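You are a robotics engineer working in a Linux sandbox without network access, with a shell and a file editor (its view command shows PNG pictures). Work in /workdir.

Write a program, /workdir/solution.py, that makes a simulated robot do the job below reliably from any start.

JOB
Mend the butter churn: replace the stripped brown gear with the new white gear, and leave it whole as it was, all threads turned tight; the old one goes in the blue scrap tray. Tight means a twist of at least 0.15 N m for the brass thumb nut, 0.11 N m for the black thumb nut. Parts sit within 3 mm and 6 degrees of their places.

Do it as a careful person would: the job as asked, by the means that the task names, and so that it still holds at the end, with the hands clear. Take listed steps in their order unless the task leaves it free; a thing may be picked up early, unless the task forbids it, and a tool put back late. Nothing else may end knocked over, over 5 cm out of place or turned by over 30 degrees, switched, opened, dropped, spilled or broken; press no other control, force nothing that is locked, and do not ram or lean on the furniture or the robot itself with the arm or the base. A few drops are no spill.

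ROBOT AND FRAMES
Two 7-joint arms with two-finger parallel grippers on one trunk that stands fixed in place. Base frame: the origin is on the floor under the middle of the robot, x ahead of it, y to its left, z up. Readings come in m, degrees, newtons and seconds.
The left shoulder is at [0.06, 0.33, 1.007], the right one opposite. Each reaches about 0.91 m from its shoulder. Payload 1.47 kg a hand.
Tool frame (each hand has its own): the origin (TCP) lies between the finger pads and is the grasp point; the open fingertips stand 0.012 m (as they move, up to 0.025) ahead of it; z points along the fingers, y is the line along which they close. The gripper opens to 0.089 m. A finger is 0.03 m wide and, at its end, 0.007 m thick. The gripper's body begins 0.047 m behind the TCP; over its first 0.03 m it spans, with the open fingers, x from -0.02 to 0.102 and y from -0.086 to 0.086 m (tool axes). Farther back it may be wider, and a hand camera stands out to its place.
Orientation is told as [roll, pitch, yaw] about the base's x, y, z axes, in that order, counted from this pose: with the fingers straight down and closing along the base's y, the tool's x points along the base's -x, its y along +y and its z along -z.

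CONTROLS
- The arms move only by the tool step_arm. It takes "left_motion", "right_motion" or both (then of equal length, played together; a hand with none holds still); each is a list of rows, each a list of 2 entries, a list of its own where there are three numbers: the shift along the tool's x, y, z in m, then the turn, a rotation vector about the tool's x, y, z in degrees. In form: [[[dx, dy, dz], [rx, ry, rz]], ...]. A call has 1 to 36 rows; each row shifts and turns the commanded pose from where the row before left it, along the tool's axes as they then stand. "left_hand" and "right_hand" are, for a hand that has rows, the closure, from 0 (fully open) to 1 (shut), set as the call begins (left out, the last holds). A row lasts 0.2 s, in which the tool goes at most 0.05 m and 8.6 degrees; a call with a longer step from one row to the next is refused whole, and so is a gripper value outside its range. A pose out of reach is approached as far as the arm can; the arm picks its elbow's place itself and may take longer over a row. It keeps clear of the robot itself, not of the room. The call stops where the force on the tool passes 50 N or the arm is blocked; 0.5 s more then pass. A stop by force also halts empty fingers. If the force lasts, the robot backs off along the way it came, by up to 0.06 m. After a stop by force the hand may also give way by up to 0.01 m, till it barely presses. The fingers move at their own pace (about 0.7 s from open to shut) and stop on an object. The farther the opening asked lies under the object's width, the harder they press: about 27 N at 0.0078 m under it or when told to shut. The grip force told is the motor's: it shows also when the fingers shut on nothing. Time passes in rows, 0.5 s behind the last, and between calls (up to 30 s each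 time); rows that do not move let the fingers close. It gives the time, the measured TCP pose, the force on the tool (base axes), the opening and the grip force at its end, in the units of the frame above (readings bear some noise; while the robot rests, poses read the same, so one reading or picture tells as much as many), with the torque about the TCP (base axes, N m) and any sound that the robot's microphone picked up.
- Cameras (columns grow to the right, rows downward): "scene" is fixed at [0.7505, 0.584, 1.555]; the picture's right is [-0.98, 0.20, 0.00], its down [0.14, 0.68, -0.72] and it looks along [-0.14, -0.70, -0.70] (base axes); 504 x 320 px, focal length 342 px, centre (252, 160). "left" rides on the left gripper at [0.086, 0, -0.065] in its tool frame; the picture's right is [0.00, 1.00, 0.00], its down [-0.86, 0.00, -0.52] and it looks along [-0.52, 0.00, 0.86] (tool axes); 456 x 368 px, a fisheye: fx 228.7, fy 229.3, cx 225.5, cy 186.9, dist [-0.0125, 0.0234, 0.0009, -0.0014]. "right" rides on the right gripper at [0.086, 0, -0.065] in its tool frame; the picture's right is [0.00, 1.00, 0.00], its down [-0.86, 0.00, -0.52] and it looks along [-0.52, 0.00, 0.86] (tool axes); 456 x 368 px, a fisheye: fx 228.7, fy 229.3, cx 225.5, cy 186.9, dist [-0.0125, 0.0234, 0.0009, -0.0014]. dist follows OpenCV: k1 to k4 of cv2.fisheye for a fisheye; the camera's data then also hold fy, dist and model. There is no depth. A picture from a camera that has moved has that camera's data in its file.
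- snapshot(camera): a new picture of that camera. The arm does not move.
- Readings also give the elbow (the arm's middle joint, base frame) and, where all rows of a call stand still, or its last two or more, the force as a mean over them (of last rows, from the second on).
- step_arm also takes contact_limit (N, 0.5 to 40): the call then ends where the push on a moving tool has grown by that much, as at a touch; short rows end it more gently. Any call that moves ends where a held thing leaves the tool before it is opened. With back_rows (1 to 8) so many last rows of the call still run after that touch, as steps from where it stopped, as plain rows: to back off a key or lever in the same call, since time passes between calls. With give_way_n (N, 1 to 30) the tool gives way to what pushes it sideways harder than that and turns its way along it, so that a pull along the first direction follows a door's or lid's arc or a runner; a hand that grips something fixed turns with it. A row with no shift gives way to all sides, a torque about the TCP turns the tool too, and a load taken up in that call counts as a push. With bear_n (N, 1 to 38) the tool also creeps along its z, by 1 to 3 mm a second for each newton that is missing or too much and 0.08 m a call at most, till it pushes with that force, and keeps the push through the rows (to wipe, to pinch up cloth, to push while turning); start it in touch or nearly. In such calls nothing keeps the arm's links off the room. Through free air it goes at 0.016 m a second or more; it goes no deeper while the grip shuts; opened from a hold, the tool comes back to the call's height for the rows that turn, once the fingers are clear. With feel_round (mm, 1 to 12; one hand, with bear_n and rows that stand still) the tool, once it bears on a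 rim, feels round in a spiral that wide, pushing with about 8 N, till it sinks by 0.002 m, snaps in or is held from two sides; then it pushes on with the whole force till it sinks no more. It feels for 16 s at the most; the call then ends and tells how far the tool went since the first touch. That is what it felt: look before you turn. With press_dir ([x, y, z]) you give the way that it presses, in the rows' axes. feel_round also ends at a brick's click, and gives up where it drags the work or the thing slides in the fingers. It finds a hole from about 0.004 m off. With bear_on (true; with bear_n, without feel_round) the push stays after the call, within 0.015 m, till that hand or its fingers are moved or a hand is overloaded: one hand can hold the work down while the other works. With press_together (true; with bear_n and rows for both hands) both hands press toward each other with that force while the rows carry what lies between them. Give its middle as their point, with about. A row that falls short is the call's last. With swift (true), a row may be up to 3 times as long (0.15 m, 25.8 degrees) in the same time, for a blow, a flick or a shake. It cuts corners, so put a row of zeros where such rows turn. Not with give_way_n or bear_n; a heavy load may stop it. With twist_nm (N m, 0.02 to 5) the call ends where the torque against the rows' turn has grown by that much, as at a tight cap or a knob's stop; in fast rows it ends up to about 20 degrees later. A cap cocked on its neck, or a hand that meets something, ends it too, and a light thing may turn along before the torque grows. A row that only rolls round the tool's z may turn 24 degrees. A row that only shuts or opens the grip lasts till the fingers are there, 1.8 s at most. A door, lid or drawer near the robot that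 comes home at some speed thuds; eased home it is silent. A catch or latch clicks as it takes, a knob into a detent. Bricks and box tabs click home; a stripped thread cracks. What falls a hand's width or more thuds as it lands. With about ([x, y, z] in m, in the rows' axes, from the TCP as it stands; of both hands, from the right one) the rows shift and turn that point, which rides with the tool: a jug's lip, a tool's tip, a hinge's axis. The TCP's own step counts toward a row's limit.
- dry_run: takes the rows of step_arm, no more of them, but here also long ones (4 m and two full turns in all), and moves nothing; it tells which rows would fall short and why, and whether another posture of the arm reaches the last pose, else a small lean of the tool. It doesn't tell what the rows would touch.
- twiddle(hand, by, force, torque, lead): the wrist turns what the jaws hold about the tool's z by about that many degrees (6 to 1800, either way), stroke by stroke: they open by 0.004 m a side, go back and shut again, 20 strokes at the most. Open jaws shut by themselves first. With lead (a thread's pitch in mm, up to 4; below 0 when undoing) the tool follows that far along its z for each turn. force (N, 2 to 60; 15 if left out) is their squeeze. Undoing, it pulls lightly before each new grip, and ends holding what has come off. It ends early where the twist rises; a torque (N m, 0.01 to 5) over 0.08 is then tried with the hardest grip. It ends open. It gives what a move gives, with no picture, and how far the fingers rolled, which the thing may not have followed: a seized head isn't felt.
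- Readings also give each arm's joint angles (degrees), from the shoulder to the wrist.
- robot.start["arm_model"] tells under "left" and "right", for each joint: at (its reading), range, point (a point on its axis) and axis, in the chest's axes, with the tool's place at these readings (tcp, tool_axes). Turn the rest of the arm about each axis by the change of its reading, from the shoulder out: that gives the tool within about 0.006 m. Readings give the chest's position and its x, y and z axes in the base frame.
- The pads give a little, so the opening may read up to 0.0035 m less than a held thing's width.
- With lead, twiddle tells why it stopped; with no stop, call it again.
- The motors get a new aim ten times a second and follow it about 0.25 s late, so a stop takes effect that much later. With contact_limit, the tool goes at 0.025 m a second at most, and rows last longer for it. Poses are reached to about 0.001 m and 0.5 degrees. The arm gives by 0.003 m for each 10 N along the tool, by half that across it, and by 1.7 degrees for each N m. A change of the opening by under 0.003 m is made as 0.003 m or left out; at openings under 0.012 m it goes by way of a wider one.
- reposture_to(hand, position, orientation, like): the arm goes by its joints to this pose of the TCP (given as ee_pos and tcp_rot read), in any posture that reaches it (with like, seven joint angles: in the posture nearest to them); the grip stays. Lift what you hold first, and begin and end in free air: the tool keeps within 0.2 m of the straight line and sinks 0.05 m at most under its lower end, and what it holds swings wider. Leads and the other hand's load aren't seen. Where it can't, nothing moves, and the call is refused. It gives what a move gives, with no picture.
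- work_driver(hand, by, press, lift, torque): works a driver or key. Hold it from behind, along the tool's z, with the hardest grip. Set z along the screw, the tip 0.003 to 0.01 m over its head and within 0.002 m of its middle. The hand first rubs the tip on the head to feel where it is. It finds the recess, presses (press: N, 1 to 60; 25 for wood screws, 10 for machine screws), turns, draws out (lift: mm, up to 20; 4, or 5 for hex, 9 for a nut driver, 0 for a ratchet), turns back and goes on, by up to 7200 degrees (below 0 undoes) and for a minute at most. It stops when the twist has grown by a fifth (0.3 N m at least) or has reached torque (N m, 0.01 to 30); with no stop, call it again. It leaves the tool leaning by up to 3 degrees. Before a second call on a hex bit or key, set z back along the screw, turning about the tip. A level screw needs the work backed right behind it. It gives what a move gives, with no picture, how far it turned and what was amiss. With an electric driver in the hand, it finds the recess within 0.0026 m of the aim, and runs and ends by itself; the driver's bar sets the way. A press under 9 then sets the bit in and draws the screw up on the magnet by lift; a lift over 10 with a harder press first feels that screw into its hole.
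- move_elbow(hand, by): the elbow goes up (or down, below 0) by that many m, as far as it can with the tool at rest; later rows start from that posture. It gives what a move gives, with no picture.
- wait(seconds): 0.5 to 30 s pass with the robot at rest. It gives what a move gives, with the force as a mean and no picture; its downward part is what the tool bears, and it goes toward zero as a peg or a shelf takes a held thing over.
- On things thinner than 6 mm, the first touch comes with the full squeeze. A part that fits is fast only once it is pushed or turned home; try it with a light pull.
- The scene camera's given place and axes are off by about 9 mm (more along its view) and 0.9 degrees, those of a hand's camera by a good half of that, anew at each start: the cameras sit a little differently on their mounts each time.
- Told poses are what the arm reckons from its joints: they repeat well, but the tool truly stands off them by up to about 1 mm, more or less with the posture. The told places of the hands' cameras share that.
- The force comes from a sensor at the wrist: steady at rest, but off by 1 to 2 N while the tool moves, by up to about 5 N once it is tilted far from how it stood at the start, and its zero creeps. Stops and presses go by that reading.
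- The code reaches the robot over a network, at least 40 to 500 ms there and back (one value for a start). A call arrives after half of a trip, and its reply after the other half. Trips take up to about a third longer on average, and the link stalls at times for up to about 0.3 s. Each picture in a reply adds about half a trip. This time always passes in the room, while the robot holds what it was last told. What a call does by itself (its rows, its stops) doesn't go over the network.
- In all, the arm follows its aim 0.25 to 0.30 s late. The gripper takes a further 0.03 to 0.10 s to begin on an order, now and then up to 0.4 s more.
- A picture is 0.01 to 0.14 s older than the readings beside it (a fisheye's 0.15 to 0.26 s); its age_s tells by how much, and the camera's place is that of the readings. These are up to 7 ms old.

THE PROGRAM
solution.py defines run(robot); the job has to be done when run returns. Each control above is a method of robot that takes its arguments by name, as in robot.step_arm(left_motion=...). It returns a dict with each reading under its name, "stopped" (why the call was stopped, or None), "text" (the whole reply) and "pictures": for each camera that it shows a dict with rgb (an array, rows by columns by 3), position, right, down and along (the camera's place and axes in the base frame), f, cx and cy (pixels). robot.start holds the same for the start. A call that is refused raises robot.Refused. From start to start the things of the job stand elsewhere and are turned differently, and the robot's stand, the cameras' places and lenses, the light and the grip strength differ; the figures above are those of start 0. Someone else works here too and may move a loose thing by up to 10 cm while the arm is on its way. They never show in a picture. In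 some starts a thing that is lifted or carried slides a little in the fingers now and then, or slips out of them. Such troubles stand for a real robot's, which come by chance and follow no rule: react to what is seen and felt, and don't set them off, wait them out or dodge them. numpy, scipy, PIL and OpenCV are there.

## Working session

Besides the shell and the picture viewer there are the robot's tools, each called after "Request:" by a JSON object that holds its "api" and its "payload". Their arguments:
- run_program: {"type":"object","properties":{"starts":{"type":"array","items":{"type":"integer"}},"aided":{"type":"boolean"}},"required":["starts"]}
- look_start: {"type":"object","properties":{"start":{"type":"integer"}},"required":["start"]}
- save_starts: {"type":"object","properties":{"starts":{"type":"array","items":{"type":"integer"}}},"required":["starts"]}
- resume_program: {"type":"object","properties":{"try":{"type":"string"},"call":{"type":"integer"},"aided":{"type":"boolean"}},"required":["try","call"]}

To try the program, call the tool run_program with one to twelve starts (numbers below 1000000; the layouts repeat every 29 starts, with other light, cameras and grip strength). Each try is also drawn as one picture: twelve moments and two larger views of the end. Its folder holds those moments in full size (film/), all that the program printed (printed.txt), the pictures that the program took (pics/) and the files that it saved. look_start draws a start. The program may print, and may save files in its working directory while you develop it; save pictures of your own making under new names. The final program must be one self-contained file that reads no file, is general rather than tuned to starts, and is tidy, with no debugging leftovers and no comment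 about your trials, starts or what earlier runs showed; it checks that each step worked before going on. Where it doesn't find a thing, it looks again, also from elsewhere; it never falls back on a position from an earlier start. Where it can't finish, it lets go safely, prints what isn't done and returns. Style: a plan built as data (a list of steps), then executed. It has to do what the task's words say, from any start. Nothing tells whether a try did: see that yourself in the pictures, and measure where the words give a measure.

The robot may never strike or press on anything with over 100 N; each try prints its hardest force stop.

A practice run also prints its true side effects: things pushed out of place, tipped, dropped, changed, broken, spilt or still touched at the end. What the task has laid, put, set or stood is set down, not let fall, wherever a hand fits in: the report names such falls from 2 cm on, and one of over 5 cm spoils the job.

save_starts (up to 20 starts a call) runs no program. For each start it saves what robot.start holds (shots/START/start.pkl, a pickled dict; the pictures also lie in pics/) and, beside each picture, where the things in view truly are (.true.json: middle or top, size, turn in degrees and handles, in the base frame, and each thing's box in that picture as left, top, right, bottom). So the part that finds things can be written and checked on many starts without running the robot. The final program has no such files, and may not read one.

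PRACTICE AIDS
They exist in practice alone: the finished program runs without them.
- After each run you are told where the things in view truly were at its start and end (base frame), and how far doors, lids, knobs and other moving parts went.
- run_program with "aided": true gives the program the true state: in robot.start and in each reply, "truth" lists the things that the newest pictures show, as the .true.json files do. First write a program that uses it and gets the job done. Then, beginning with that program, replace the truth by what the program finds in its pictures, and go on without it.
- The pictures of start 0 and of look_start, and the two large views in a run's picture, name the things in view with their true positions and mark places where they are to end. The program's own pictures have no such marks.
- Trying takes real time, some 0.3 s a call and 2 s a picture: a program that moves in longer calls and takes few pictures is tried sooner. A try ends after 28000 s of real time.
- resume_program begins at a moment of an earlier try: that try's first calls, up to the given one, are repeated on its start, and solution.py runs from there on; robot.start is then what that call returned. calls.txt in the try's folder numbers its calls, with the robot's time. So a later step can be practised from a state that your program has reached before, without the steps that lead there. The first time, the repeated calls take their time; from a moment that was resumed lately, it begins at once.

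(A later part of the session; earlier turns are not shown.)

```bash
cd /workdir && cat src/g_job.py
```

```text
# ---------------------------------------------------------------- handling things on the table

TILTS = (0.0, 8.0, 16.0, 24.0, 31.0, 38.0, 45.0)
RIGHTING = (-15.0, 60.0)        # the tilts at which a fallen part is picked up and set down
CLEAR = 0.016           # between a carried part and what it passes over
NEEDS = (ROOMY + 0.008, ROOMY, 2 * LEAST_GAP)       # room round a free spot, from the wished to the least


class Handler(Scout):
    """Picks things up and sets them down."""

    def seize(self, hand, thing):
        if "churn" in (thing.name, thing.where):
            hand.comply(6, opening=0.0)
        else:
            hand.grip(0.0)
        if abs(hand.opening - thing.width) > 0.003:
            self.release(hand, thing)
            raise Trouble(f"the {hand.side} hand has missed the {thing.name}")

    def release(self, hand, thing, back=0.03):
        hand.grip(wide_for(thing))
        self.check(hand, hand.move(backed(hand.aim, back)))

    def come_down(self, hand, thing, pose, distance):
        """Brings the open fingers round a thing."""
        self.go(hand, backed(pose, distance), opening=wide_for(thing), settle=1)
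        if hand.move(pose, step=0.005, contact_limit=5, settle=1):
            hand.move(backed(hand.aim, distance))
            raise Trouble(f"something is in the way of the fingers at the {thing.name}")

    def grasp(self, way, thing, need=LEAST_GAP):
        """The pose with which a thing on the table is taken, and the room there."""
        turns = ALL_ROUND if thing.round else self.turns_for(thing) if way == self.upright else np.array([0.0, 180.0])
        return self.room.grasp(way, thing, thing.place, need, turns + (0.0 if thing.round else thing.place[3]))

    def turns_for(self, thing):
        """The hand's yaws against a thing's own with which the wrist can have it on the churn."""
        seat = self.seat_of(thing)
        return np.array([turn for turn in (0.0, 180.0)
                         if abs(wrap(seat[3] + turn - self.right.outward(seat))) <= WRIST_RANGE + 8])

    def pick(self, way, thing):
        hand = way.hand
        if not hand.calibrated:
            self.calibrate(hand, self.tray)
        pose, _ = self.grasp(way, thing)
        self.locate(hand, thing, None if pose is None else pose[3], 0.16)
        pose, _ = self.grasp(way, thing)
        if pose is None:
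            raise Trouble(f"the {hand.side} hand can't get at the {thing.name}")
        self.come_down(hand, thing, pose, min(thing.height, 0.04) + 0.015)
        self.seize(hand, thing)
        if thing.pitch and not way.tilt:
            self.centre(hand, thing)
        hand.take(thing, way)
        hand.hold[1] = 0.0
        self.check(hand, hand.move(shifted(hand.aim, dz=0.025), step=0.0125))

    def centre(self, hand, nut):
        """Centres a nut between the fingers by a second grip across the first, where there is room to turn."""
        for turn in (90, -90, 60, -60):
            goal = shifted(hand.aim, yaw=turn)
            if self.room.access(hand, sampled([hand.aim, goal], 1.0, 10.0), nut).min() > 2 * LEAST_GAP:
                hand.grip(nut.width + 0.012)
                hand.roll(goal[3])
                self.seize(hand, nut)
                nut.place[:2] = hand.pose[:2]
                return

    def hover_over(self, hand, place, need=LEAST_GAP):
        """The pose that has the held thing a little over a place, if there is room and a way there."""
        pose, _ = self.room.grasp(hand.way, hand.held, place, need)
        if pose is None:
            return None
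        pose = shifted(hand.pose_for(place, pose[3]), dz=hand.held.slack + CLEAR)
        return pose if self.room.route(hand, pose, hand.opening) else None

    def put(self, hand, place, where="table"):
        """Sets the held thing down by touch."""
        thing, pose = hand.held, self.hover_over(hand, place)
        if pose is None:
            raise Trouble(f"the {hand.side} hand can't get to the {where}")
        self.go(hand, pose)
        touched = hand.feel(-thing.slack - CLEAR - 0.008, 3, step=0.004)
        self.check(hand)
        rests = touched and hand.held_place[2] < place[2] + thing.slack + 0.002
        if not rests or (where == "tray" and not self.in_place(hand, self.tray)):
            hand.move(shifted(pose, dz=0.01))
            raise Trouble(f"the {thing.name} doesn't come to rest where it should")
        hand.give_up(where)
        thing.place[2] = place[2]
        self.release(hand, thing, min(thing.height, 0.04) + 0.015)

    def free_spots(self, thing, near, *ways):
        """Spots where all these grips have room for a thing, and that room; roomy ones first."""
        for need, spot in product(NEEDS, self.room.spots(thing, near, ways)):
            if all(self.room.grasp(way, thing, spot, need)[1] for way in ways):
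                yield spot, need

    def lay_aside(self, hand, near, *ways):
        """Sets what the hand holds on a free spot, from where its own grip and these others can take it again."""
        for spot, need in self.free_spots(hand.held, near, hand.way, *ways):
            if self.hover_over(hand, spot, need) is not None:
                return self.put(hand, spot)
        raise Trouble(f"there is no room for the {hand.held.name}")

    def ways(self, thing, place=None, need=LEAST_GAP):
        """The grips that can take a thing where it is, or else have it at a place, each with its merit."""
        merits, backs = {}, (0.0, 0.012) if thing.tall else (0.0,)
        for hand, tilt, back in product((self.right, self.left), TILTS, backs):
            way = Grip(hand, tilt, back)
            _, room = self.grasp(way, thing, need) if place is None else self.room.grasp(way, thing, place, need)
            if room:
                merits[way] = 1000 * room - 0.3 * tilt - 600 * back - 4 * (not hand.calibrated)
        return merits

    def relay(self, thing, firsts, lasts):
        """The best of the shortest chains of grips from the first ones to the last, each sharing a spot with the next."""
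        def meet(a, b):
            if (a, b) not in known:
                known[a, b] = any(self.free_spots(thing, thing.place, a, b))
            return known[a, b]

        known, bridges = {}, [[]] + [[Grip(self.right, tilt)] for tilt in TILTS[3::2]]
        ends = sorted(product(firsts, lasts), key=lambda ends: -firsts[ends[0]] - lasts[ends[1]])
        chains = [[a] for a, b in ends if a == b] + [[a, *bridge, b] for bridge in bridges for a, b in ends[:6]]
        for chain in chains:
            if all(map(meet, chain, chain[1:])):
                return chain
        raise Trouble(f"the {thing.name} can't be brought where it has to go")

    def hand_on(self, thing, chain, near):
        """Passes a thing along a chain of grips, by way of the table, till it stands ready for the last one."""
        for way, following in zip(chain, chain[1:]):
            if thing.where != "hand":
                self.pick(way, thing)
            self.lay_aside(way.hand, near, following)

    def tip_back(self, thing, place):
        """Takes a part that lies with its top toward the place's yaw, and sets it down tipped back by the wrist.

        A part that the hands can't take that way round is only brought nearer.  Tells where it is then.
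        """
        size = min(max(thing.radius, 0.7 * thing.height), 0.035)
        fallen = Thing(thing.name, (cylinder(2 * size, 0.0, 0.03),), (), True, grip_z=0.028, slack=0.03, place=place)
        hands, across = (self.right, self.left), place[3] + np.array([180.0, 168.0, 192.0])
        plans = [(Grip(hand, tilt), across, 0.035, RIGHTING[1]) for tilt in (RIGHTING[0], 0.0) for hand in hands]
        plans += [(Grip(hand, tilt), ALL_ROUND, min(2 * size, 0.06), tilt)
                  for tilt in (*TILTS, RIGHTING[1] - 5) for hand in hands]
        for way, yaws, fallen.width, last_tilt in plans:
            hand, (pose, _) = way.hand, self.room.grasp(way, fallen, place, LEAST_GAP, yaws)
            if pose is not None:
                break
        else:
            raise Trouble(f"the {thing.name} lies out of reach")
        self.come_down(hand, fallen, pose, 0.05)
        if hand.grip(0.0) < 0.008:
            raise Trouble(f"the {hand.side} hand has missed the {thing.name}")
        fallen.width = hand.opening
        hand.take(fallen, Grip(hand, last_tilt))
        self.check(hand, hand.move(shifted(hand.aim, dz=0.04), step=0.0125))
        self.lay_aside(hand, place, *([self.upright] if hand is self.right else []))
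        return fallen.place


# ---------------------------------------------------------------- the job

CHURN_MOVES = sorted(product((0.0, -0.04), (0.0, -0.05, 0.05), (0.0,), (0.0, -30.0, 30.0, -55.0, 55.0)),
                     key=lambda move: norm(move[:2]) + abs(move[3]) / 800)
THREAD_TURNS = 6.0      # from a nut's first catch to its seat
ASTRIDE = 0.012         # an opening that has room for the post
STROKE_RATE = 9.5       # degrees a row; slow enough for the hand to give way, so that the churn stands still


class Job(Handler):
    """The steps of the repair.  Each can be begun again after trouble, from the state that the things are in."""

    def __init__(self, robot):
        super().__init__(robot)
        self.churn_home, self.crank_home = None, 0.0

    def get_ready(self):
        for hand in (self.left, self.right):
            hand.straighten()

    def take_measure(self):
        """Calibrates the right camera on the churn, and feels the churn's height."""
        views = self.calibrate(self.right, self.churn, free=(0, 1, 2, 3))
        place = self.churn.place + [0, 0, self.feel_top(self.things["black nut"], 0.02), 0]
        self.room.table_z = place[2]
        self.note(self.churn, fit(views, self.marks(self.churn), place, spans=(3, 1.5, 1.5), calibrate=True)[0])
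        self.read_table()
        self.read_crank()
        self.crank_home = self.crank_turn

    def feel_top(self, thing, doubt=0.012):
        """Touches a part on the churn with the fingertips, astride its post; tells how far it is above its seat."""
        hand = self.right
        top = point_of(self.seat_of(thing), *thing.face) + tips_ahead(ASTRIDE) * UP
        pose = tool_pose(top + doubt * UP, hand.wrist_yaw(top, hand.aim[3]))
        self.go(hand, pose, ignore=[thing], settle=1)
        hand.grip(ASTRIDE)
        touched = hand.feel(-2 * doubt, 2.5, step=0.0015)
        above = hand.pose[2] - top[2]
        hand.move(pose)
        if not touched:
            raise Trouble(f"the {thing.name} isn't felt")
        return above

    def read_crank(self):
        """Notes which way the crank points on the churn, from a view in which it lies across."""
        middle = self.right.outward(self.churn.place)
        view = self.locate(self.right, self.churn, middle + wrap(self.crank.place[3] + 90 - middle, 180.0))
        seat, marks = self.seat_of(self.crank), self.crank.marks
        cells = grid(seat - 0.1, seat + 0.1, 0.002, seat[2])
        _, place = search([view], marks, cells, np.arange(0.0, 360.0, 5.0), norm(cells - seat[:3]) < 0.002)
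        place, _ = fit([view], marks, np.r_[seat[:3], place[3]], free=(3,))
        self.crank_turn = wrap(place[3] - self.churn.place[3])
        self.note(self.churn, self.churn.place)

    def seat_pose(self, thing, yaw, above=0.0):
        position = point_of(self.seat_of(thing), z=thing.grip_z + above)
        return tool_pose(position, self.right.wrist_yaw(position, yaw))

    # ------------------------------------------------------------ taking apart

    def remove(self, name):
        thing = self.things[name]
        if thing.where == "churn":
            self.take_off(thing)
        for hand in (self.right, self.left):
            if hand.held is thing:
                self.lay_aside(hand, self.churn.place + [-0.03, -0.17, 0.0, 0.0])

    def scrap(self, name):
        """Takes a gear off the churn and stands it in the tray, by way of the table where the tray is far."""
        gear = self.things[name]
        if gear.where == "tray":
            return
        holder = self.left if self.left.held else self.right
        if gear.where == "hand":
            self.locate(holder, self.tray, height=0.22)
        firsts = {"churn": {self.upright: 0}, "hand": {holder.way: 0}}.get(gear.where) or self.ways(gear)
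        chain = self.relay(gear, firsts, self.ways(gear, self.tray_floor()))
        hand = chain[-1].hand
        if gear.where == "churn":
            if len(chain) == 1:
                self.locate(hand, self.tray, height=0.22)
            self.take_off(gear)
        self.hand_on(gear, chain, self.tray.place)
        if gear.where == "table":
            if hand.calibrated:
                self.locate(hand, self.tray, height=0.22)
            self.pick(chain[-1], gear)
        self.put(hand, self.tray_floor(), "tray")

    def tray_floor(self):
        return self.tray.place + [0.0, 0.0, TRAY_FLOOR, 0.0]

    def take_off(self, thing):
        hand = self.right
        if thing is self.crank:
            self.read_crank()
        else:
            self.locate(hand, self.churn)
        seat = self.seat_of(thing)
        above = 0.0
        if thing.pitch:
            hand.set_elbow([self.seat_pose(thing, hand.outward(seat) + WRIST_RANGE)], self.room.wall)
            above = max(self.feel_top(thing), 0.0)
        yaw = hand.outward(seat) - 65.0 * bool(thing.pitch) if thing.round else seat[3] + self.turns_for(thing)[0]
        self.come_down(hand, thing, self.seat_pose(thing, yaw, above), min(thing.height, 0.035) + 0.004)
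        self.seize(hand, thing)
        if thing.pitch:
            self.unscrew(thing, above / thing.pitch)
        thing.place[2] = hand.pose[2] - thing.grip_z
        hand.take(thing, self.upright)
        start = hand.aim
        stuck = hand.feel(seat[2] + thing.lift + CLEAR - thing.place[2], 8, step=0.005)
        self.check(hand)
        if stuck:
            hand.move(start, step=0.005, contact_limit=8)
            hand.give_up("churn")
            self.release(hand, thing)
            raise Trouble(f"the {thing.name} doesn't come off")

    # ------------------------------------------------------------ threads

    def follow(self, nut):
        """Corrects a nut's place along the line on which the fingers have centred on it."""
        pose = self.right.pose
        line = heading(pose[3] + 90.0)
        nut.place[:3] += line * dot(pose[:3] - nut.place[:3], line)

    def regrip(self, nut, yaw, turns):
        """Takes a new hold of a nut that is so many turns from its seat; tells the wrist's twist without it."""
        hand = self.right
        self.follow(nut)
        nut.place[2] = self.seat_of(nut)[2] + max(turns, 0.0) * nut.pitch
        hand.grip(nut.width + 0.012)
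        hand.aim = hand.pose
        hand.move(np.r_[hand.aim[:2], nut.place[2] + nut.grip_z + 0.001, hand.aim[3:]])
        hand.roll(yaw)
        hand.move(tool_pose(point_of(nut.place, z=nut.grip_z + 0.001), yaw), settle=2)
        idle = hand.reading("ft_torque")[2]
        self.seize(hand, nut)
        self.follow(nut)
        return idle

    def on_thread(self):
        """Tugs lightly at the nut in the hand."""
        hand, start = self.right, self.right.aim
        fast = hand.feel(0.01, 3.5, step=0.0007)
        if fast:
            hand.move(start)
        return fast

    def unscrew(self, nut, turns):
        hand = self.right
        middle = hand.outward(hand.aim)
        while turns < 2 * THREAD_TURNS:
            self.regrip(nut, middle - WRIST_RANGE, turns)
            hand.roll(middle + WRIST_RANGE, STROKE_RATE, 3, give_way_n=1)
            turns += WRIST_RANGE / 180
            if turns > THREAD_TURNS - 1.5 and not self.on_thread():
                return
        self.release(hand, nut)
        raise Trouble(f"the {nut.name} doesn't come off its thread")

    def start_thread(self, nut):
        """Turns the held nut under a light push till its thread has caught."""
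        hand = self.right
        middle, start = hand.outward(hand.aim), hand.aim
        for _ in range(3):
            cocked = hand.roll(middle - WRIST_RANGE, STROKE_RATE, 3, give_way_n=1, bear_n=4, twist_nm=0.08)
            self.check(hand)
            if not cocked and self.on_thread():
                return
            hand.roll(middle + WRIST_RANGE, STROKE_RATE, 3, give_way_n=1)
        hand.feel(start[2] + 0.012 - hand.aim[2], 8)
        raise Trouble(f"the {nut.name} doesn't catch its thread")

    def screw_down(self, nut):
        hand, turns = self.right, THREAD_TURNS - WRIST_RANGE / 180
        middle = hand.outward(hand.aim)
        while turns > -4:
            self.regrip(nut, middle + WRIST_RANGE, turns)
            seated = hand.roll(middle - WRIST_RANGE, STROKE_RATE, 3, give_way_n=1, twist_nm=0.08)
            turns -= WRIST_RANGE / 180
            if seated and self.tighten(nut, self.regrip(nut, middle + 60, turns)):
                return
        self.release(hand, nut)
        raise Trouble(f"the {nut.name} doesn't get tight")

    def tighten(self, nut, idle):
        """Turns on in small steps till the wrist reads well over the twist asked for; tells whether it got there.

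        The hand bears down, so that the churn neither slides nor rocks, as long as the fingertips stay clear of it.
        """
        hand, twists, lowest = self.right, [0.0, 0.0], self.right.aim[2] - 0.0025
        while len(twists) < 15 and min(twists[-2:]) < nut.tight + 0.045 and hand.aim[2] > lowest:
            hand.roll(hand.aim[3] - 4, rate=2, settle=2, give_way_n=3, bear_n=4)
            twists.append(hand.reading("ft_torque")[2] - idle)
        hand.comply(4)
        print("twists", np.array(twists))
        return sorted(twists)[-2] >= nut.tight + 0.025

    # ------------------------------------------------------------ putting together

    def install(self, name):
        thing, hand = self.things[name], self.right
        self.remove(name)
        if thing is self.crank:
            self.square_gear()
        if self.cover.where != "churn":
            self.make_way(thing)
        if not self.grasp(self.upright, thing, 2 * LEAST_GAP)[1]:
            self.hand_on(thing, self.relay(thing, self.ways(thing), {self.upright: 0}), thing.place)
        seat = self.seat_of(thing)
        self.locate(hand, self.churn, hand.outward(seat) + 45.0 * bool(thing.pitch) if thing.round
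                    else seat[3] + self.turns_for(thing)[0])
        self.pick(self.upright, thing)
        self.insert(thing)
        if thing.pitch:
            self.start_thread(thing)
            hand.give_up("churn")
            self.screw_down(thing)
        else:
            hand.comply(8, bear_n=6)
            hand.give_up("churn")
        self.note(self.churn, self.churn.place + np.r_[thing.place[:2] - self.seat_of(thing)[:2], 0.0, 0.0])
        self.release(hand, thing, min(thing.height, 0.025) + 0.014)
        above = self.feel_top(thing)
        print("above", name, round(above * 1000, 1))
        if above > 0.002:
            raise Trouble(f"the {thing.name} isn't down on its seat")

    def insert(self, thing):
        """Lowers the held thing into its seat.  Where it stands on the post, the likeliest other place is tried.

        After a near miss the hole's lead-in nudges the hand toward the right place.
        """
        hand, seat = self.right, self.seat_of(thing)
        yaw = hand.outward(seat) + WRIST_RANGE * bool(thing.pitch) if thing.round else seat[3] - hand.hold[3]
        home = hand.pose_for(seat, hand.wrist_yaw(seat, yaw))
        self.go(hand, shifted(home, dz=thing.lift + CLEAR), settle=2)
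        force, play, nudge = (3, 0.0006, 0.9) if thing.pitch else (9, 0.001, 0.5)
        offsets = grid([-0.005] * 2, [0.0051] * 2, 0.0001)[..., :2]
        belief = prior = bell(norm(offsets), 0.0014)
        top = thing.lift
        for _ in range(12):
            tried, idle = hand.pose[:2] - home[:2], hand.reading("force")[:2]
            touched = hand.feel(home[2] - 0.011 - hand.aim[2], force, step=0.002 if thing.pitch else 0.004)
            self.check(hand)
            height = hand.pose[2] - home[2]
            if not touched or height < -0.004:
                break
            if height < (top - 0.0025 if thing.pitch else thing.slack):
                return
            if height > top + 0.002:        # it has slid in the fingers: it may have been in the hole before
                top, belief = height, prior
            miss = norm(offsets - tried)
            lead_in = nudge * unit(offsets - tried) * ramp(miss, 0.0021, 0.0015)[..., None]
            agreement = bell(norm(hand.reading("force")[:2] - idle - lead_in), 0.35)
            belief = belief * (0.05 + ramp(miss, 0.7 * play, 1.4 * play)) * (0.1 + agreement)
            chance = ndimage.gaussian_filter(belief, 0.6 * play / 0.0001)
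            offset = offsets[np.unravel_index(np.argmax(chance), chance.shape)]
            self.check(hand, hand.move(shifted(home, *tried, dz=top + 0.005), step=0.01))
            self.check(hand, hand.move(shifted(home, *offset, dz=top + 0.005), settle=2))
        hand.feel(home[2] + top + CLEAR - hand.aim[2], 8, step=0.005)
        raise Trouble(f"the {thing.name} doesn't go on")

    def square_gear(self):
        """Turns the gear's square so that its flats lie as the crank's will."""
        hand, gear = self.right, self.things["white gear"]
        self.locate(hand, self.churn)
        self.crank_turn = self.crank_home
        seat = self.seat_of(gear)
        yaw = hand.outward(seat) + wrap(self.seat_of(self.crank)[3] - hand.outward(seat), 90.0)
        pose = tool_pose(point_of(seat, z=SQUARE.bottom + 0.002 + tips_ahead(SQUARE.width)), yaw)
        self.come_down(hand, gear, pose, 0.03)
        if hand.grip(0.0) > SQUARE.width + 0.0015:
            hand.grip(0.032)
            hand.roll(yaw + 40)
            hand.grip(0.0)
            hand.roll(yaw, rate=10)
        flat = abs(hand.opening - SQUARE.width) < 0.0015
        self.release(hand, gear)
        if not flat:
            raise Trouble("the fingers don't find the flats of the gear")

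    def point_crank(self):
        """Turns the crank back by its hub if it no longer points as it did."""
        hand, crank = self.right, self.crank
        for _ in range(3):
            self.read_crank()
            off = wrap(self.crank_turn - self.crank_home)
            print("! crank", round(off, 1))
            if abs(off) < 4:
                return
            self.come_down(hand, crank, self.seat_pose(crank, crank.place[3] + self.turns_for(crank)[0]), 0.04)
            self.seize(hand, crank)
            hand.roll(hand.aim[3] - off, STROKE_RATE, 3, give_way_n=1, twist_nm=0.1)
            self.release(hand, crank, 0.04)
        raise Trouble("the crank doesn't point as it did")

    # ------------------------------------------------------------ moving the churn

    def make_way(self, thing):
        """Moves the open churn as little as will do, if it keeps the hands from a thing."""
        churn, start = self.churn, self.churn.place
        if self.grasp(self.upright, thing, 2 * LEAST_GAP)[1] or self.ways(thing, need=ROOMY):
            return
        for place in start + CHURN_MOVES[1:]:
            churn.place = place
            helps = self.churn_fits() and self.ways(thing, need=ROOMY)
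            churn.place = start
            if helps:
                self.churn_home = start if self.churn_home is None else self.churn_home
                return self.shift_churn(place)

    def churn_fits(self):
        """Whether the churn stands free on the table where it is noted, with its post in reach."""
        points = placed(self.churn.shell(0.01), self.churn.place)
        others = [thing for thing in self.room.standing([self.churn]) if thing.where != "churn"]
        over_post = self.seat_pose(self.things["black nut"], 180.0, 0.025)
        return (self.room.read(self.room.inland, points).min() > 0.01
                and all(other.distance(points).min() > MARGIN for other in others)
                and self.right.limbs(over_post[None])[0][0] > 0)

    def shift_churn(self, place):
        """Lifts the open churn by its housing, just clear of the table, and stands it at a place close by."""
        hand, churn = self.right, self.churn
        self.locate(hand, churn)
        move = np.r_[place[:3] - churn.place[:3], wrap(place[3] - churn.place[3])]
        yaw = hand.outward(place) + wrap(place[3] - move[3] / 2 - hand.outward(place), 180.0) - move[3] / 2
        self.come_down(hand, churn, tool_pose(point_of(churn.place, z=churn.grip_z), yaw), 0.05)
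        self.seize(hand, churn)
        start, end = hand.aim, shifted(hand.aim, *move)
        stopped = hand.move(shifted(start, dz=0.009), shifted(end, dz=0.009), end, step=0.003, turn=3.0)
        self.note(churn, churn.place + (hand.aim - start)[:4] * [1, 1, 0, 1])
        self.release(hand, churn, 0.05)
        self.check(hand, stopped)

    def restore_churn(self):
        if self.churn_home is not None:
            self.shift_churn(self.churn_home)

    # ------------------------------------------------------------ after trouble, and at the end

    def recover(self):
        """Looks for what has slipped out of a hand."""
        for thing in self.things.values():
            if thing.where == "lost":
                self.let_go()
                self.retrieve(thing)

    def retrieve(self, thing):
        """Takes a part that has dropped back onto its seat; one that has fallen further is stood on its foot."""
        if norm(thing.place[:2] - self.seat_of(thing)[:2]) < 0.006:
            thing.where = "churn"
            self.note(self.churn, self.churn.place)
            with suppress(Trouble):
                return self.take_off(thing)
        thing.where, thing.place[2], top = "lost", self.room.table_z, 0.0
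        for _ in range(6):
            lie, place = self.lie_of(thing)
            in_tray = self.tray.distance(place[:3] + TRAY_FLOOR * UP) < 0 and thing.name == "brown gear"
            if lie is None or in_tray:
                thing.where = "tray" if in_tray else "table"
                return
            if thing.pitch:     # both ends look alike, so it is tipped on the way that it was tipped before
                place[3] = top + wrap(place[3] - top, 180.0) * (lie.tip < 180)
            thing.place = self.tip_back(thing, place)
            top = thing.place[3]
        raise Trouble(f"the {thing.name} can't be stood up")

    def empty_hands(self):
        for hand in (self.left, self.right):
            if hand.held:
                self.lay_aside(hand, hand.aim)

    def let_go(self):
        """Lowers what a hand still holds till it rests on something, and opens the fingers."""
        for hand in (self.left, self.right):
            if hand.held:
                hand.feel(self.room.table_z - 0.01 - hand.held_place[2], 3, step=0.005)
                hand.give_up("table")
            if hand.reading("grip_force") > 5:
                hand.grip(hand.opening + 0.02)
                hand.feel(0.03, 5, step=0.005)

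    def clear_hands(self):
        for hand in (self.left, self.right):
            self.go(hand, hand.rest)
```

```bash
cd /workdir && cat src/d_vision.py
```

```text
# ---------------------------------------------------------------- seeing

# Colours are told against the table's wood.  Each has a contrast, for edges, and a share from 0 to 1, for areas.
COLOURS = {
    "red": ((1, -1, 0), lambda r, g, b: ramp(1 - g / r, 0.14, 0.26) * ramp(b / g, 0.6, 0.85)),
    "blue": ((-1, 0, 1), lambda r, g, b: ramp(1 - r / g, 0.13, 0.22) * ramp(1 - r / b, 0.3, 0.4)),
    "brass": ((0, 1, -1), lambda r, g, b: ramp(1 - b / g, 0.18, 0.32)),
    "amber": ((1, 0, -1), lambda r, g, b: ramp(1 - b / g, 0.04, 0.11)),
    "grey": ((-1, 0, 1), lambda r, g, b: ramp(1 - r / b, 0.05, 0.13) * ramp(r / g, 0.7, 0.85)),
    "black": ((-1, 0, 0), lambda r, g, b: ramp(0.85 - r, 0.0, 0.25) * ramp(1 - r / b, 0.05, 0.13)),
    "wood": ((0, 0, 0), lambda r, g, b: ramp(0.11 - np.hypot(1 - r / g, 1 - b / g), 0.0, 0.06))}
CAMERA_SLANT = 31.2     # between the hand camera's view and the fingers
FREE_VIEW = 40.0        # the fingers hide what lies farther than this from their own direction
MOUNT_SPREAD = [0.005] * 3 + [0.5] * 3 + [0.3]


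def wood_colour(rgb):
    """The colour of the largest warm area of a picture."""
    pixels = cv2.blur(rgb, (5, 5))[::4, ::4].reshape(-1, 3)
    pixels = pixels[(pixels[:, 1] > 50) & (pixels[:, 1] > 0.72 * pixels[:, 0]) & (pixels[:, 2] > 0.6 * pixels[:, 1])]
    hues = pixels[:, ::2] / pixels[:, 1:2]
    warmth = hues[:, 0] - hues[:, 1]
    chosen = warmth > np.quantile(warmth, 0.8)
    for _ in range(4):
        chosen = norm(hues - np.median(hues[chosen], 0)) < 0.06
    hue = np.median(hues[chosen], 0)
    return np.median(pixels[chosen, 1]) * np.array([hue[0], 1.0, hue[1]])


class View:
    """A picture of a hand's camera.

    The mount corrects the camera's told place: a shift, a turn and the pixels by which blur eats into outlines.
    """

    def __init__(self, picture, mount, free=FREE_VIEW):
        self.picture, self.mount, self.free = picture, mount, free
        self.position = np.array(picture["position"])
        self.axes = Rotation.from_matrix(np.array([picture[k] for k in ("right", "down", "along")]).T).as_matrix()
        rgb = picture["rgb"].astype(np.float32)
        self.tint = (rgb / wood_colour(rgb)).astype(np.float32)
        self.hidden = np.zeros(rgb.shape[:2], np.uint8)

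    @property
    def eye(self):
        return self.position + self.axes @ self.mount[:3]

    def rays(self, points):
        return (points - self.eye) @ self.axes @ turned(self.mount[3:6])

    def pixels(self, points):
        rays, lens = self.rays(points), self.picture
        angle = np.arctan2(norm(rays[..., :2]), rays[..., 2])
        radius = angle * np.polyval([*lens["dist"][::-1], 1.0], angle ** 2)
        return unit(rays[..., :2]) * radius[..., None] * [lens["f"], lens["fy"]] + [lens["cx"], lens["cy"]]

    def shows(self, points):
        rays = self.rays(points)
        inside = norm(rays[..., :2]) < 1.6 * rays[..., 2]
        inside &= CAMERA_SLANT + np.degrees(np.arctan2(rays[..., 1], rays[..., 2])) < self.free
        return inside & (read(1.0 - self.hidden, self.pixels(points)) > 0.99)

    def silhouette(self, shells):
        """What these convex bodies cover in the picture."""
        mask = np.zeros_like(self.hidden)
        for shell in shells:
            if np.all(self.rays(shell)[:, 2] > 0):
                cv2.fillConvexPoly(mask, cv2.convexHull((8 * self.pixels(shell)).astype(np.int32)), 1, shift=3)
        return mask

    def hide(self, things):
        """Marks what these things cover, so that it isn't taken for something else."""
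        shells = [placed(solid.shell(0.005), thing.place) for thing in things for solid in thing.solids]
        self.hidden = cv2.dilate(self.silhouette(shells), np.ones((5, 5), np.uint8))

    def contrast(self, colour):
        return self.tint @ np.array(COLOURS[colour][0], np.float32)

    def share(self, colour):
        return COLOURS[colour][1](*cv2.split(cv2.GaussianBlur(self.tint, (0, 0), 0.8) + 0.03))

    def plan(self, colour, cells):
        """The share of a colour at each of these points, and 0 where they can't be seen."""
        return read(self.share(colour), self.pixels(cells)) * self.shows(cells)


def read(image, pixels):
    """The image's values between its pixels, and 0 outside it."""
    return ndimage.map_coordinates(image, [pixels[..., 1], pixels[..., 0]], order=1, output=np.float32)


def search(views, marks, cells, yaws, allowed=True):
    """The score and the place, among level cells and yaws, at which the marks stand out best."""
    marks = [mark for mark in marks if mark.weight]
    cell = cells[1, 0, 0] - cells[0, 0, 0]
    half = np.ceil((max(abs(mark.solid.x) + mark.solid.length / 2 for mark in marks) + 0.015) / cell) * cell
    window = grid([-half] * 2, [half + cell / 2] * 2, cell)
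    plans = [[view.plan(mark.colour, cells + mark.solid.top * UP) for mark in marks] for view in views]
    best = (-np.inf, None)
    for yaw in yaws:
        scores = np.zeros((len(views),) + cells.shape[:2])
        for k, mark in enumerate(marks):
            distance = mark.solid.distance(window @ yawed(yaw) + mark.solid.top * UP)
            inside, ring = distance <= 1e-9, (distance > 0.003) & (distance < 0.014)
            kernel = mark.weight * (inside / inside.sum() - (mark.weight > 0) * ring / ring.sum())
            scores += [cv2.filter2D(plan[k], -1, kernel, borderType=cv2.BORDER_CONSTANT) for plan in plans]
        score = (0.7 * scores.max(0) + 0.3 * scores.mean(0)) * allowed
        at = np.unravel_index(np.argmax(score), score.shape)
        best = max(best, (score[at], np.r_[cells[at], yaw]), key=lambda pair: pair[0])
    return best


def edges(view, marks, place, span):
    """Rows of: outline point in the thing's frame, the edge found near it, the edge's normal and its weight."""
    turn, found = yawed(place[3]), []
    steps = np.arange(-span - 1.0, span + 1.01, 0.25)
    for mark in (mark for mark in marks if mark.edge):
        points, normals = mark.solid.outline(min(0.002, mark.solid.length / 8))
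        facing = np.sum(normals * ((view.eye - place[:3]) @ turn - points), 1) > 0
        points[:, 2] = np.where(facing & (mark.edge == "solid"), mark.solid.bottom, mark.solid.top)
        world = placed(points, place)
        pixels = view.pixels(world)
        along = unit(view.pixels(world + 1e-4 * np.cross(UP, normals) @ turn.T) - pixels)
        across = np.stack([-along[:, 1], along[:, 0]], 1)
        profile = read(view.contrast(mark.colour), pixels[:, None] + steps[:, None] * across[:, None])
        fall = ndimage.gaussian_filter1d(profile, 3.0, axis=1, order=1, mode="nearest") * (4 if mark.weight < 0 else -4)
        peak = 1 + np.argmax(fall[:, 1:-1] * (1 - 0.4 * (steps[1:-1] / steps[-1]) ** 2), 1)
        before, top, after = (fall[np.arange(len(peak)), peak + k] for k in (-1, 0, 1))
        bend = np.minimum(before + after - 2 * top, -1e-9)
        offset = steps[peak] + 0.25 * np.clip((before - after) / (2 * bend), -1, 1)
        weight = ramp(top, 0.01, 0.05) * (np.abs(offset) <= span)
        seen = view.shows(world) & ~(facing & (mark.edge == "far"))
        found.append(np.c_[points, pixels + offset[:, None] * across, across, weight][seen])
    return np.vstack(found)


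def fit(views, marks, place, free=(0, 1, 3), spans=(5, 3, 1.5), calibrate=False):
    """Moves a place, and if asked the views' common mount, till the marks' outlines lie on edges.

    Gives the place and the share of the outlines that does so.
    """
    free, start, place, mount = list(free), place, place.copy(), views[0].mount
    scale = np.r_[np.array([0.01, 0.01, 0.01, 10.0])[free], MOUNT_SPREAD if calibrate else []]

    def misses(x):
        place[free] = start[free] + (x * scale)[:len(free)]
        if calibrate:
            mount[:] = (x * scale)[len(free):]
        return np.concatenate([np.sum((view.pixels(placed(e[:, :3], place)) - e[:, 3:5]) * e[:, 5:7], 1)
                               for view, e in zip(views, found)]) - mount[6]

    x = np.r_[np.zeros(len(free)), mount if calibrate else []] / scale
    for span in spans:
        found = [edges(view, marks, place, span) for view in views]
        weights = np.concatenate([e[:, 7] for e in found])
        if weights.sum() < 6:
            return start, 0.0
        x = least_squares(lambda x: np.r_[misses(x) * weights, 0.5 * x], x, loss="soft_l1", f_scale=0.15 * span).x
        off = misses(x)
    return place, float(np.mean((np.abs(off) < 1.2) * weights))


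def best_lie(view, thing, ground):
    """The lie, and the place under its grip, at which a thing's silhouette best covers its colours on some ground."""
    def centre(mask):
        moments = cv2.moments(mask)
        return np.array([moments["m10"], moments["m01"]]) / max(moments["m00"], 1.0)

    patch = np.max([view.share(mark.colour) for mark in thing.marks if mark.weight > 0], 0)
    patch *= view.silhouette([ground]) * (1 - view.hidden)
    slope = np.diff(view.pixels(thing.place[:3] + 0.001 * np.tri(3, k=-1)), axis=0)
    best = (-1.0, None, None)
    for lie, yaw in product(thing.lies, np.arange(0.0, 360.0, 6.0)):
        turn = turned([0.0, lie.tip, 0.0]) @ yawed(lie.spin)
        shells = [(solid.shell(0.004) - lie.grip) @ turn.T for solid in thing.solids]
        place, lowest = np.r_[thing.place[:3], yaw], np.vstack(shells)[:, 2].min()
        for _ in range(3):
            mask = view.silhouette([placed(shell - lowest * UP, place) for shell in shells])
            place[:2] += 0.001 * (centre(patch) - centre(mask)) @ np.linalg.inv(slope)
        overlap = np.minimum(mask, patch).sum() / max(np.maximum(mask, patch).sum(), 1.0)
        best = max(best, (overlap, lie, place), key=lambda entry: entry[0])
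    print("lie", best)
    return best[1:]


def shows_hole(view, nut):
    """Whether the middle of a nut's upper face is dark, as it is when the nut lies upside down."""
    middle, ring = (read(view.tint[..., 1], view.pixels(placed(cylinder(d, 0, 0).shell(0.001), nut.place) + nut.height * UP))
                    for d in (0.002, 0.013))
    print("hole", np.median(middle) / np.median(ring))
    return np.median(middle) < 0.6 * np.median(ring)
```

```bash
cd /workdir && cat src/f_eyes.py src/h_run.py; cat dev/fake.py; cat dev/fakeall.sh
```

```text
# ---------------------------------------------------------------- finding the things

SURVEY = [(0.57, -0.33, 30.0), (0.57, -0.11, 30.0), (0.57, 0.11, 30.0),     # x, y and tilt of the right hand
          (0.68, 0.02, 40.0), (0.70, -0.18, 40.0), (0.70, -0.34, 40.0), (0.48, -0.2, 30.0)]
SEEN = 0.42             # the least score of a thing that is there
STANDING = 0.87         # and of one that stands on its foot, seen from close by


class Scout:
    """Moves the hands through free air and keeps the things' places up to date."""

    def __init__(self, robot):
        self.robot, self.things = robot, make_things()
        self.churn, self.tray = self.things["churn"], self.things["tray"]
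        self.cover, self.crank = self.things["cover"], self.things["crank"]
        self.left, self.right = Hand(robot, "left"), Hand(robot, "right")
        self.room, self.upright = Room(self.things), Grip(self.right)
        self.crank_turn, self.overviews = 0.0, []

    def check(self, hand, stopped=None):
        """Makes sure that a move went through and that the hand still has its load."""
        thing = hand.held
        if thing and abs(hand.opening - thing.width) > 0.005:
            hand.give_up("lost")
            hand.grip(wide_for(thing))
            hand.feel(0.03, 5, step=0.005)
            raise Trouble(f"the {thing.name} has slipped out of the {hand.side} hand")
        if stopped:
            raise Trouble(f"the {hand.side} hand was stopped: {stopped}")

    def go(self, hand, goal, opening=None, ignore=(), settle=0):
        if not hand.held and hand.reading("grip_force") > 5:
            hand.grip(hand.opening + 0.02)
        other = self.left if hand is self.right else self.right
        if goal is not hand.rest and norm(other.aim[:3] - other.rest[:3]) > 0.01:
            self.go(other, other.rest)
        path = self.room.route(hand, goal, max(hand.opening, opening or 0.0), ignore)
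        if path is None or hand.set_elbow(path, self.room.wall) < -0.005:
            raise Trouble(f"the {hand.side} hand has no clear way")
        self.check(hand, hand.move(*path, opening=opening, settle=settle))

    def snap(self, hand):
        return View(self.robot.snapshot(camera=hand.side)["pictures"][hand.side], hand.mount, free_view(hand))

    def marks(self, thing):
        if thing is not self.churn:
            return thing.marks
        nuts = [Mark(cylinder(nut.width, nut.seat[1], nut.seat[1] + nut.height, nut.seat[0]), nut.marks[0].colour, 0.2, "")
                for nut in self.things.values() if nut.pitch and nut.where == "churn"]
        return Mark(COVERED if self.cover.where == "churn" else HOUSING, "red", 0.9, "far"), *nuts

    def seat_of(self, thing):
        turn = self.crank_turn if thing is self.crank else 0.0
        return np.r_[point_of(self.churn.place, *thing.seat), self.churn.place[3] + turn]

    def note(self, thing, place):
        """Notes a thing's place, and that of what it carries."""
        for other in self.things.values():
            if thing is self.tray and other.where == "tray":
                other.place[:2] += place[:2] - thing.place[:2]
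        thing.place = place
        for other in self.things.values():
            if thing is self.churn and other.where == "churn":
                other.place = self.seat_of(other)

    def spot(self, thing, views, cells, least=SEEN):
        """Looks for a thing on the table in these views; gives its place, or None."""
        bare = [t for t in self.things.values() if t.where == thing.name or t is self.tray and thing.where == "lost"]
        for view in views:
            view.hide([] if thing is self.churn else self.room.standing([thing, *bare]))
        allowed = np.min([norm(cells - hand.shoulder) for hand in (self.left, self.right)], 0) < 1.1
        if self.room.inland is not None:
            allowed &= self.room.read(self.room.inland, cells) > 0
        yaws = [0.0] if thing.round else np.arange(0.0, 180.0 if thing is self.tray else 360.0, 7.5)
        if thing is self.churn and thing.place is not None:
            yaws = thing.place[3] + np.arange(-60.0, 61.0, 7.5)
        score, place = search(views, self.marks(thing), cells, yaws, allowed)
        return place if score > least else None

    def overview(self, index):
        x, y, tilt = SURVEY[index]
        pose = tool_pose(np.array([x, y, self.right.shoulder[2] + 0.14]), 180.0, tilt)
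        if self.room.inland is None:
            self.check(self.right, self.right.move(pose, settle=1))
        else:
            self.go(self.right, pose, settle=1)
        return self.snap(self.right)

    def survey(self):
        """Looks over the table for its height and extent, the churn, the tray and the new gear."""
        views = self.overviews = [self.overview(index) for index in range(3)]

        def agreement(z):
            blue = np.sort([view.plan("blue", grid(MAP_LOW, MAP_HIGH, 0.01, z)) for view in views], 0)
            return blue[-2].sum() / (blue[-1].sum() + 10)

        self.room.table_z = max(np.arange(0.5, 0.95, 0.01), key=agreement) - TRAY.top / 2
        self.find(self.churn, views)
        place, _ = fit(views, self.marks(self.churn), self.churn.place, free=(0, 1, 2, 3), spans=(8, 5, 3, 2))
        self.room.table_z = place[2]
        self.note(self.churn, place)
        self.read_table()

    def read_table(self):
        self.find(self.tray, self.overviews)
        self.room.map_table(self.overviews)
        self.find(self.things["white gear"], self.overviews)

    def find(self, thing, views=()):
        """Searches the whole table, in the given views and then from more and more viewpoints."""
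        views = list(views)
        for index in range(len(views), len(SURVEY) + 1):
            place = self.spot(thing, views, self.room.cells()) if len(views) > 1 else None
            if place is not None:
                return self.note(thing, place)
            views += [self.overview(index)] if index < len(SURVEY) else []
        raise Trouble(f"the {thing.name} is nowhere to be seen")

    def locate(self, hand, thing, yaw=None, height=0.19):
        """Takes a close look at a thing, till it is seen where it was last noted; gives that view."""
        marks = self.marks(thing)
        for _ in range(4):
            points = placed(np.vstack([mark.solid.shell(0.012) for mark in marks if mark.edge]), thing.place)
            wanted = hand.outward(thing.place) if yaw is None else yaw
            self.go(hand, self.room.viewpoint(hand, thing, points, wanted, height), settle=1)
            view = self.snap(hand)
            place = self.spot(thing, [view], self.round_about(thing, 0.19))
            if place is None:
                self.find(thing)
                continue
            moved = norm(place[:2] - thing.place[:2])
            place, share = fit([view], marks, place, free=(0, 1) if thing.round else (0, 1, 3))
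            self.note(thing, place)
            if moved < 0.02 and (share > 0.3 or not hand.calibrated or thing.where == "lost"):
                return view
        raise Trouble(f"the {thing.name} can't be made out")

    def round_about(self, thing, distance):
        return grid(thing.place - distance, thing.place + distance, 0.002, self.room.table_z)

    def lie_of(self, thing):
        """Finds a part that has fallen; tells how it lies and where to take it, unless it stands on its foot."""
        try:
            view = self.locate(self.left if thing.place[1] > 0.2 else self.right, thing, height=0.16)
        except Trouble:
            self.find(thing)
            raise
        if thing.lies and self.spot(thing, [view], self.round_about(thing, 0.12), STANDING) is None:
            ground = self.round_about(thing, max(thing.radius, thing.height) + 0.012)
            return best_lie(view, thing, ground[self.room.read(self.room.inland, ground) > 0.005])
        if thing.pitch and shows_hole(view, thing):
            return Lie(180.0), thing.place
        return None, thing.place

    def in_place(self, hand, thing):
        """Whether the hand's camera, from where it is, sees a thing's outline where it was noted."""
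        place, share = fit([self.snap(hand)], thing.marks, thing.place, spans=(12, 6, 3))
        print("in_place", place - thing.place, share)
        return share > 0.3 and norm(place[:2] - thing.place[:2]) < 0.012

    def calibrate(self, hand, thing, free=(0, 1, 3)):
        """Finds how the hand's camera sits on its mount, from several views of one thing."""
        views, places = [], []
        for turn, height in ((0, 0.3), (-80, 0.19), (0, 0.17), (80, 0.19)):
            views.append(self.locate(hand, thing, hand.outward(thing.place) + turn, height))
            places.append(thing.place[:2])
        place, share = fit(views, self.marks(thing), thing.place, free, (16, 10, 6, 3, 1.5, 1.5), calibrate=True)
        if share < 0.55 or np.ptp(places, axis=0).max() > 0.03:
            hand.mount[:] = 0
            raise Trouble(f"the views of the {thing.name} don't agree")
        self.note(thing, place)
        hand.calibrated = True
        return views
PLAN = [
    ("straighten the arms", Job.get_ready),
    ("survey the table", Job.survey),
    ("measure the churn", Job.take_measure),
    ("take off the black nut", Job.remove, "black nut"),
    ("take off the crank", Job.remove, "crank"),
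    ("take off the brass nut", Job.remove, "brass nut"),
    ("take off the cover", Job.remove, "cover"),
    ("put the brown gear in the tray", Job.scrap, "brown gear"),
    ("fit the white gear", Job.install, "white gear"),
    ("stand the churn where it stood", Job.restore_churn),
    ("fit the cover", Job.install, "cover"),
    ("screw on the brass nut", Job.install, "brass nut"),
    ("fit the crank", Job.install, "crank"),
    ("screw on the black nut", Job.install, "black nut"),
    ("point the crank as it was", Job.point_crank),
    ("take the hands away", Job.clear_hands)]
WIND_UP = [
    ("set down what is held", Job.empty_hands),
    ("let go", Job.let_go),
    ("take the hands away", Job.clear_hands)]
ATTEMPTS = 6


def attempt(job, title, step, *arguments):
    """Tells whether a step went through."""
    try:
        step(job, *arguments)
        return True
    except Exception as trouble:
        print(f"Trouble at '{title}': {trouble}")
        return False


def run(robot):
    job = Job(robot)
    for number, entry in enumerate(PLAN):
        if not any(attempt(job, entry[0], Job.recover) and attempt(job, *entry) for _ in range(ATTEMPTS)):
            for closing in WIND_UP:
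                attempt(job, *closing)
            print("Not done:", "; ".join(title for title, *_ in PLAN[number:]))
            return
    print("The churn is mended.")
# kinematic stand-in for the robot: tests the planner on the logged tables
exec(open('/workdir/dev/env.py').read())
import copy, traceback, builtins
def print(*a,**k):
    if k or os.environ.get('V'): builtins.print(*a,**k)
class Refused(Exception): pass
class Fake:
    Refused=Refused
    def __init__(self,start):
        self.start=start; self.calls=0; self.rows=0; self.least=1; self.job=None; self.reply=dict(start,stopped=None,text='')
    def set(self,side,pos,axes):
        self.reply=dict(self.reply); self.reply[side+'_ee_pos']=list(pos)
        self.reply[side+'_tcp_rot']=list(Rotation.from_matrix(axes@FINGERS_DOWN).as_euler('xyz',degrees=True))
    def get(self,side):
        return np.array(self.reply[side+'_ee_pos']),Rotation.from_euler('xyz',self.reply[side+'_tcp_rot'],degrees=True).as_matrix()@FINGERS_DOWN
    def reposture_to(self,hand,position,orientation,like):
        self.set(hand,position,Rotation.from_euler('xyz',orientation,degrees=True).as_matrix()@FINGERS_DOWN)
        if self.job and self.calls: self.job.notes.append(f"E{hand[0]}{self.reply[hand+'_joint angles'][2]:.0f}>{like[2]:.0f}")
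        self.reply[hand+'_joint angles']=list(like); return self.reply
    def step_arm(self,**k):
        side='left' if 'left_motion' in k else 'right'; pos,axes=self.get(side); self.calls+=1; h=getattr(self.job,side); j=np.array(self.reply[side+'_joint angles'],float)
        for s,r in k[side+'_motion']:
            pos=pos+axes@s; axes=axes@turned(np.array(r)); self.rows+=1
            for _ in range(2):
                P,A,tcp,miss=h.chain(j,pose_of(pos,axes,0.0)); j=j+np.degrees(np.linalg.pinv(np.c_[np.cross(A,tcp-P),A].T,0.005)@miss)
            if side=='right' and self.job.room.wall: self.least=min(self.least,(P+BULGE[0]*h.sign*A)[[3,5],1].min()-BULGE[1]-self.job.room.wall)
        self.set(side,pos,axes)
        self.reply[side+'_joint angles']=list(j)
        if side+'_hand' in k: self.reply[side+'_gripper_width']=(1-k[side+'_hand'])*FULL_OPENING
        return self.reply
def _feel(self,dz,force,step=0.003):
    over={'put':0.008,'insert':0.011}.get(sys._getframe(1).f_code.co_name,0)
    self.move(shifted(self.aim,dz=dz+over)); return over>0
Hand.feel=_feel
class FakeJob(Job):
    notes=None
    def seize(self,hand,thing): hand.grip(thing.width)
    def locate(self,hand,thing,yaw=None,height=0.19):
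        for _ in range(2):
            points=placed(np.vstack([m.solid.shell(0.012) for m in self.marks(thing) if m.edge]),thing.place)
            self.go(hand,self.room.viewpoint(hand,thing,points,hand.outward(thing.place) if yaw is None else yaw,height),settle=1)
            if thing.name not in self.moves: break
            self.note(thing,self.moves.pop(thing.name))
    def calibrate(self,hand,thing,free=None):
        for turn,height in ((0,0.3),(-80,0.19),(0,0.17),(80,0.19)): self.locate(hand,thing,hand.outward(thing.place)+turn,height)
        hand.calibrated=True
    def in_place(self,hand,thing): return True
    def read_crank(self): self.locate(self.right,self.churn)
    def feel_top(self,nut,doubt=0.012):
        h=self.right; top=point_of(self.seat_of(nut),z=nut.height+0.025+doubt); self.go(h,tool_pose(top,h.wrist_yaw(top,h.aim[3])),opening=0.0,ignore=[nut]); return 0.0
    def start_thread(self,nut): pass
    def unscrew(self,nut,turns): self.right.roll(self.right.outward(self.right.aim)+WRIST_RANGE)
    def screw_down(self,nut): self.right.roll(self.right.outward(self.right.aim)+30)
    def square_gear(self): pass
    def shift_churn(self,place):
        if norm(place-self.churn.place)>0.01: self.notes.append(f'churn{(place-self.churn.place)[[0,1,3]]}')
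        Job.shift_churn(self,place)
    def pick(self,way,thing):
        room=self.grasp(way,thing)[1]
        Job.pick(self,way,thing)
        if way!=self.upright or room<0.012: self.notes.append(f'{thing.name[:5]}:{way.hand.side[0]}{way.tilt:.0f}{"+"*bool(way.back)}/{room*1000:.0f}')
_cache={}
def fake_job(s,d):
    L=d['log']; robot=Fake(d['start']); job=FakeJob(robot); job.notes=[]; job.moves={}; robot.job=job
    job.get_ready()
    job.room.table_z=L[3]['table_z']
    for n,t in (('churn','churn'),('tray','churn scrap'),('white gear','new white gear')):
        p=true_place(L,t); job.note(job.things[n],p if p is not None else L[-1]['things'][n][1])
    job.room.map_table([View(e['pic'],np.zeros(7)) for e in L[:3]]); job.room.table_z=0.74
    for y in (-0.33,-0.11,0.11): job.right.move(tool_pose(np.array([0.57,y,1.147]),180.0,30.0))
    return job
def play(s,d,verbose=False,prep=None):
    job=fake_job(s,d); t=time.time()
    if prep: prep(job)
    try:
        title='calibrate'; job.calibrate(job.right,job.churn)
        for title,step,*a in PLAN[3:]: getattr(FakeJob,step.__name__)(job,*a)
        r='ok'
    except Trouble as e:
        r=f'FAIL {title}: {e}'
        if verbose: traceback.print_exc()
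    return job,f'{s} L{int(s)%29} {r} {job.notes} rows {job.robot.rows} least {job.robot.least:.3f} {time.time()-t:.0f}s'
if __name__=='__main__' and len(sys.argv)>1:
    for s,d in logs():
        if sys.argv[1]=='all' or s in sys.argv[1:] or sys.argv[1]==f'%{int(s)%2}': print(play(s,d,len(sys.argv)==2 and sys.argv[1].isdigit())[1],flush=True)
export OMP_NUM_THREADS=1 OPENBLAS_NUM_THREADS=1; cd /workdir; (python3 dev/fake.py %0 > /tmp/f0.txt 2>&1 & python3 dev/fake.py %1 > /tmp/f1.txt 2>&1; wait); sort /tmp/f0.txt /tmp/f1.txt | tr -d "'" | grep -E "^[0-9]+ L|Error|Trace"
```

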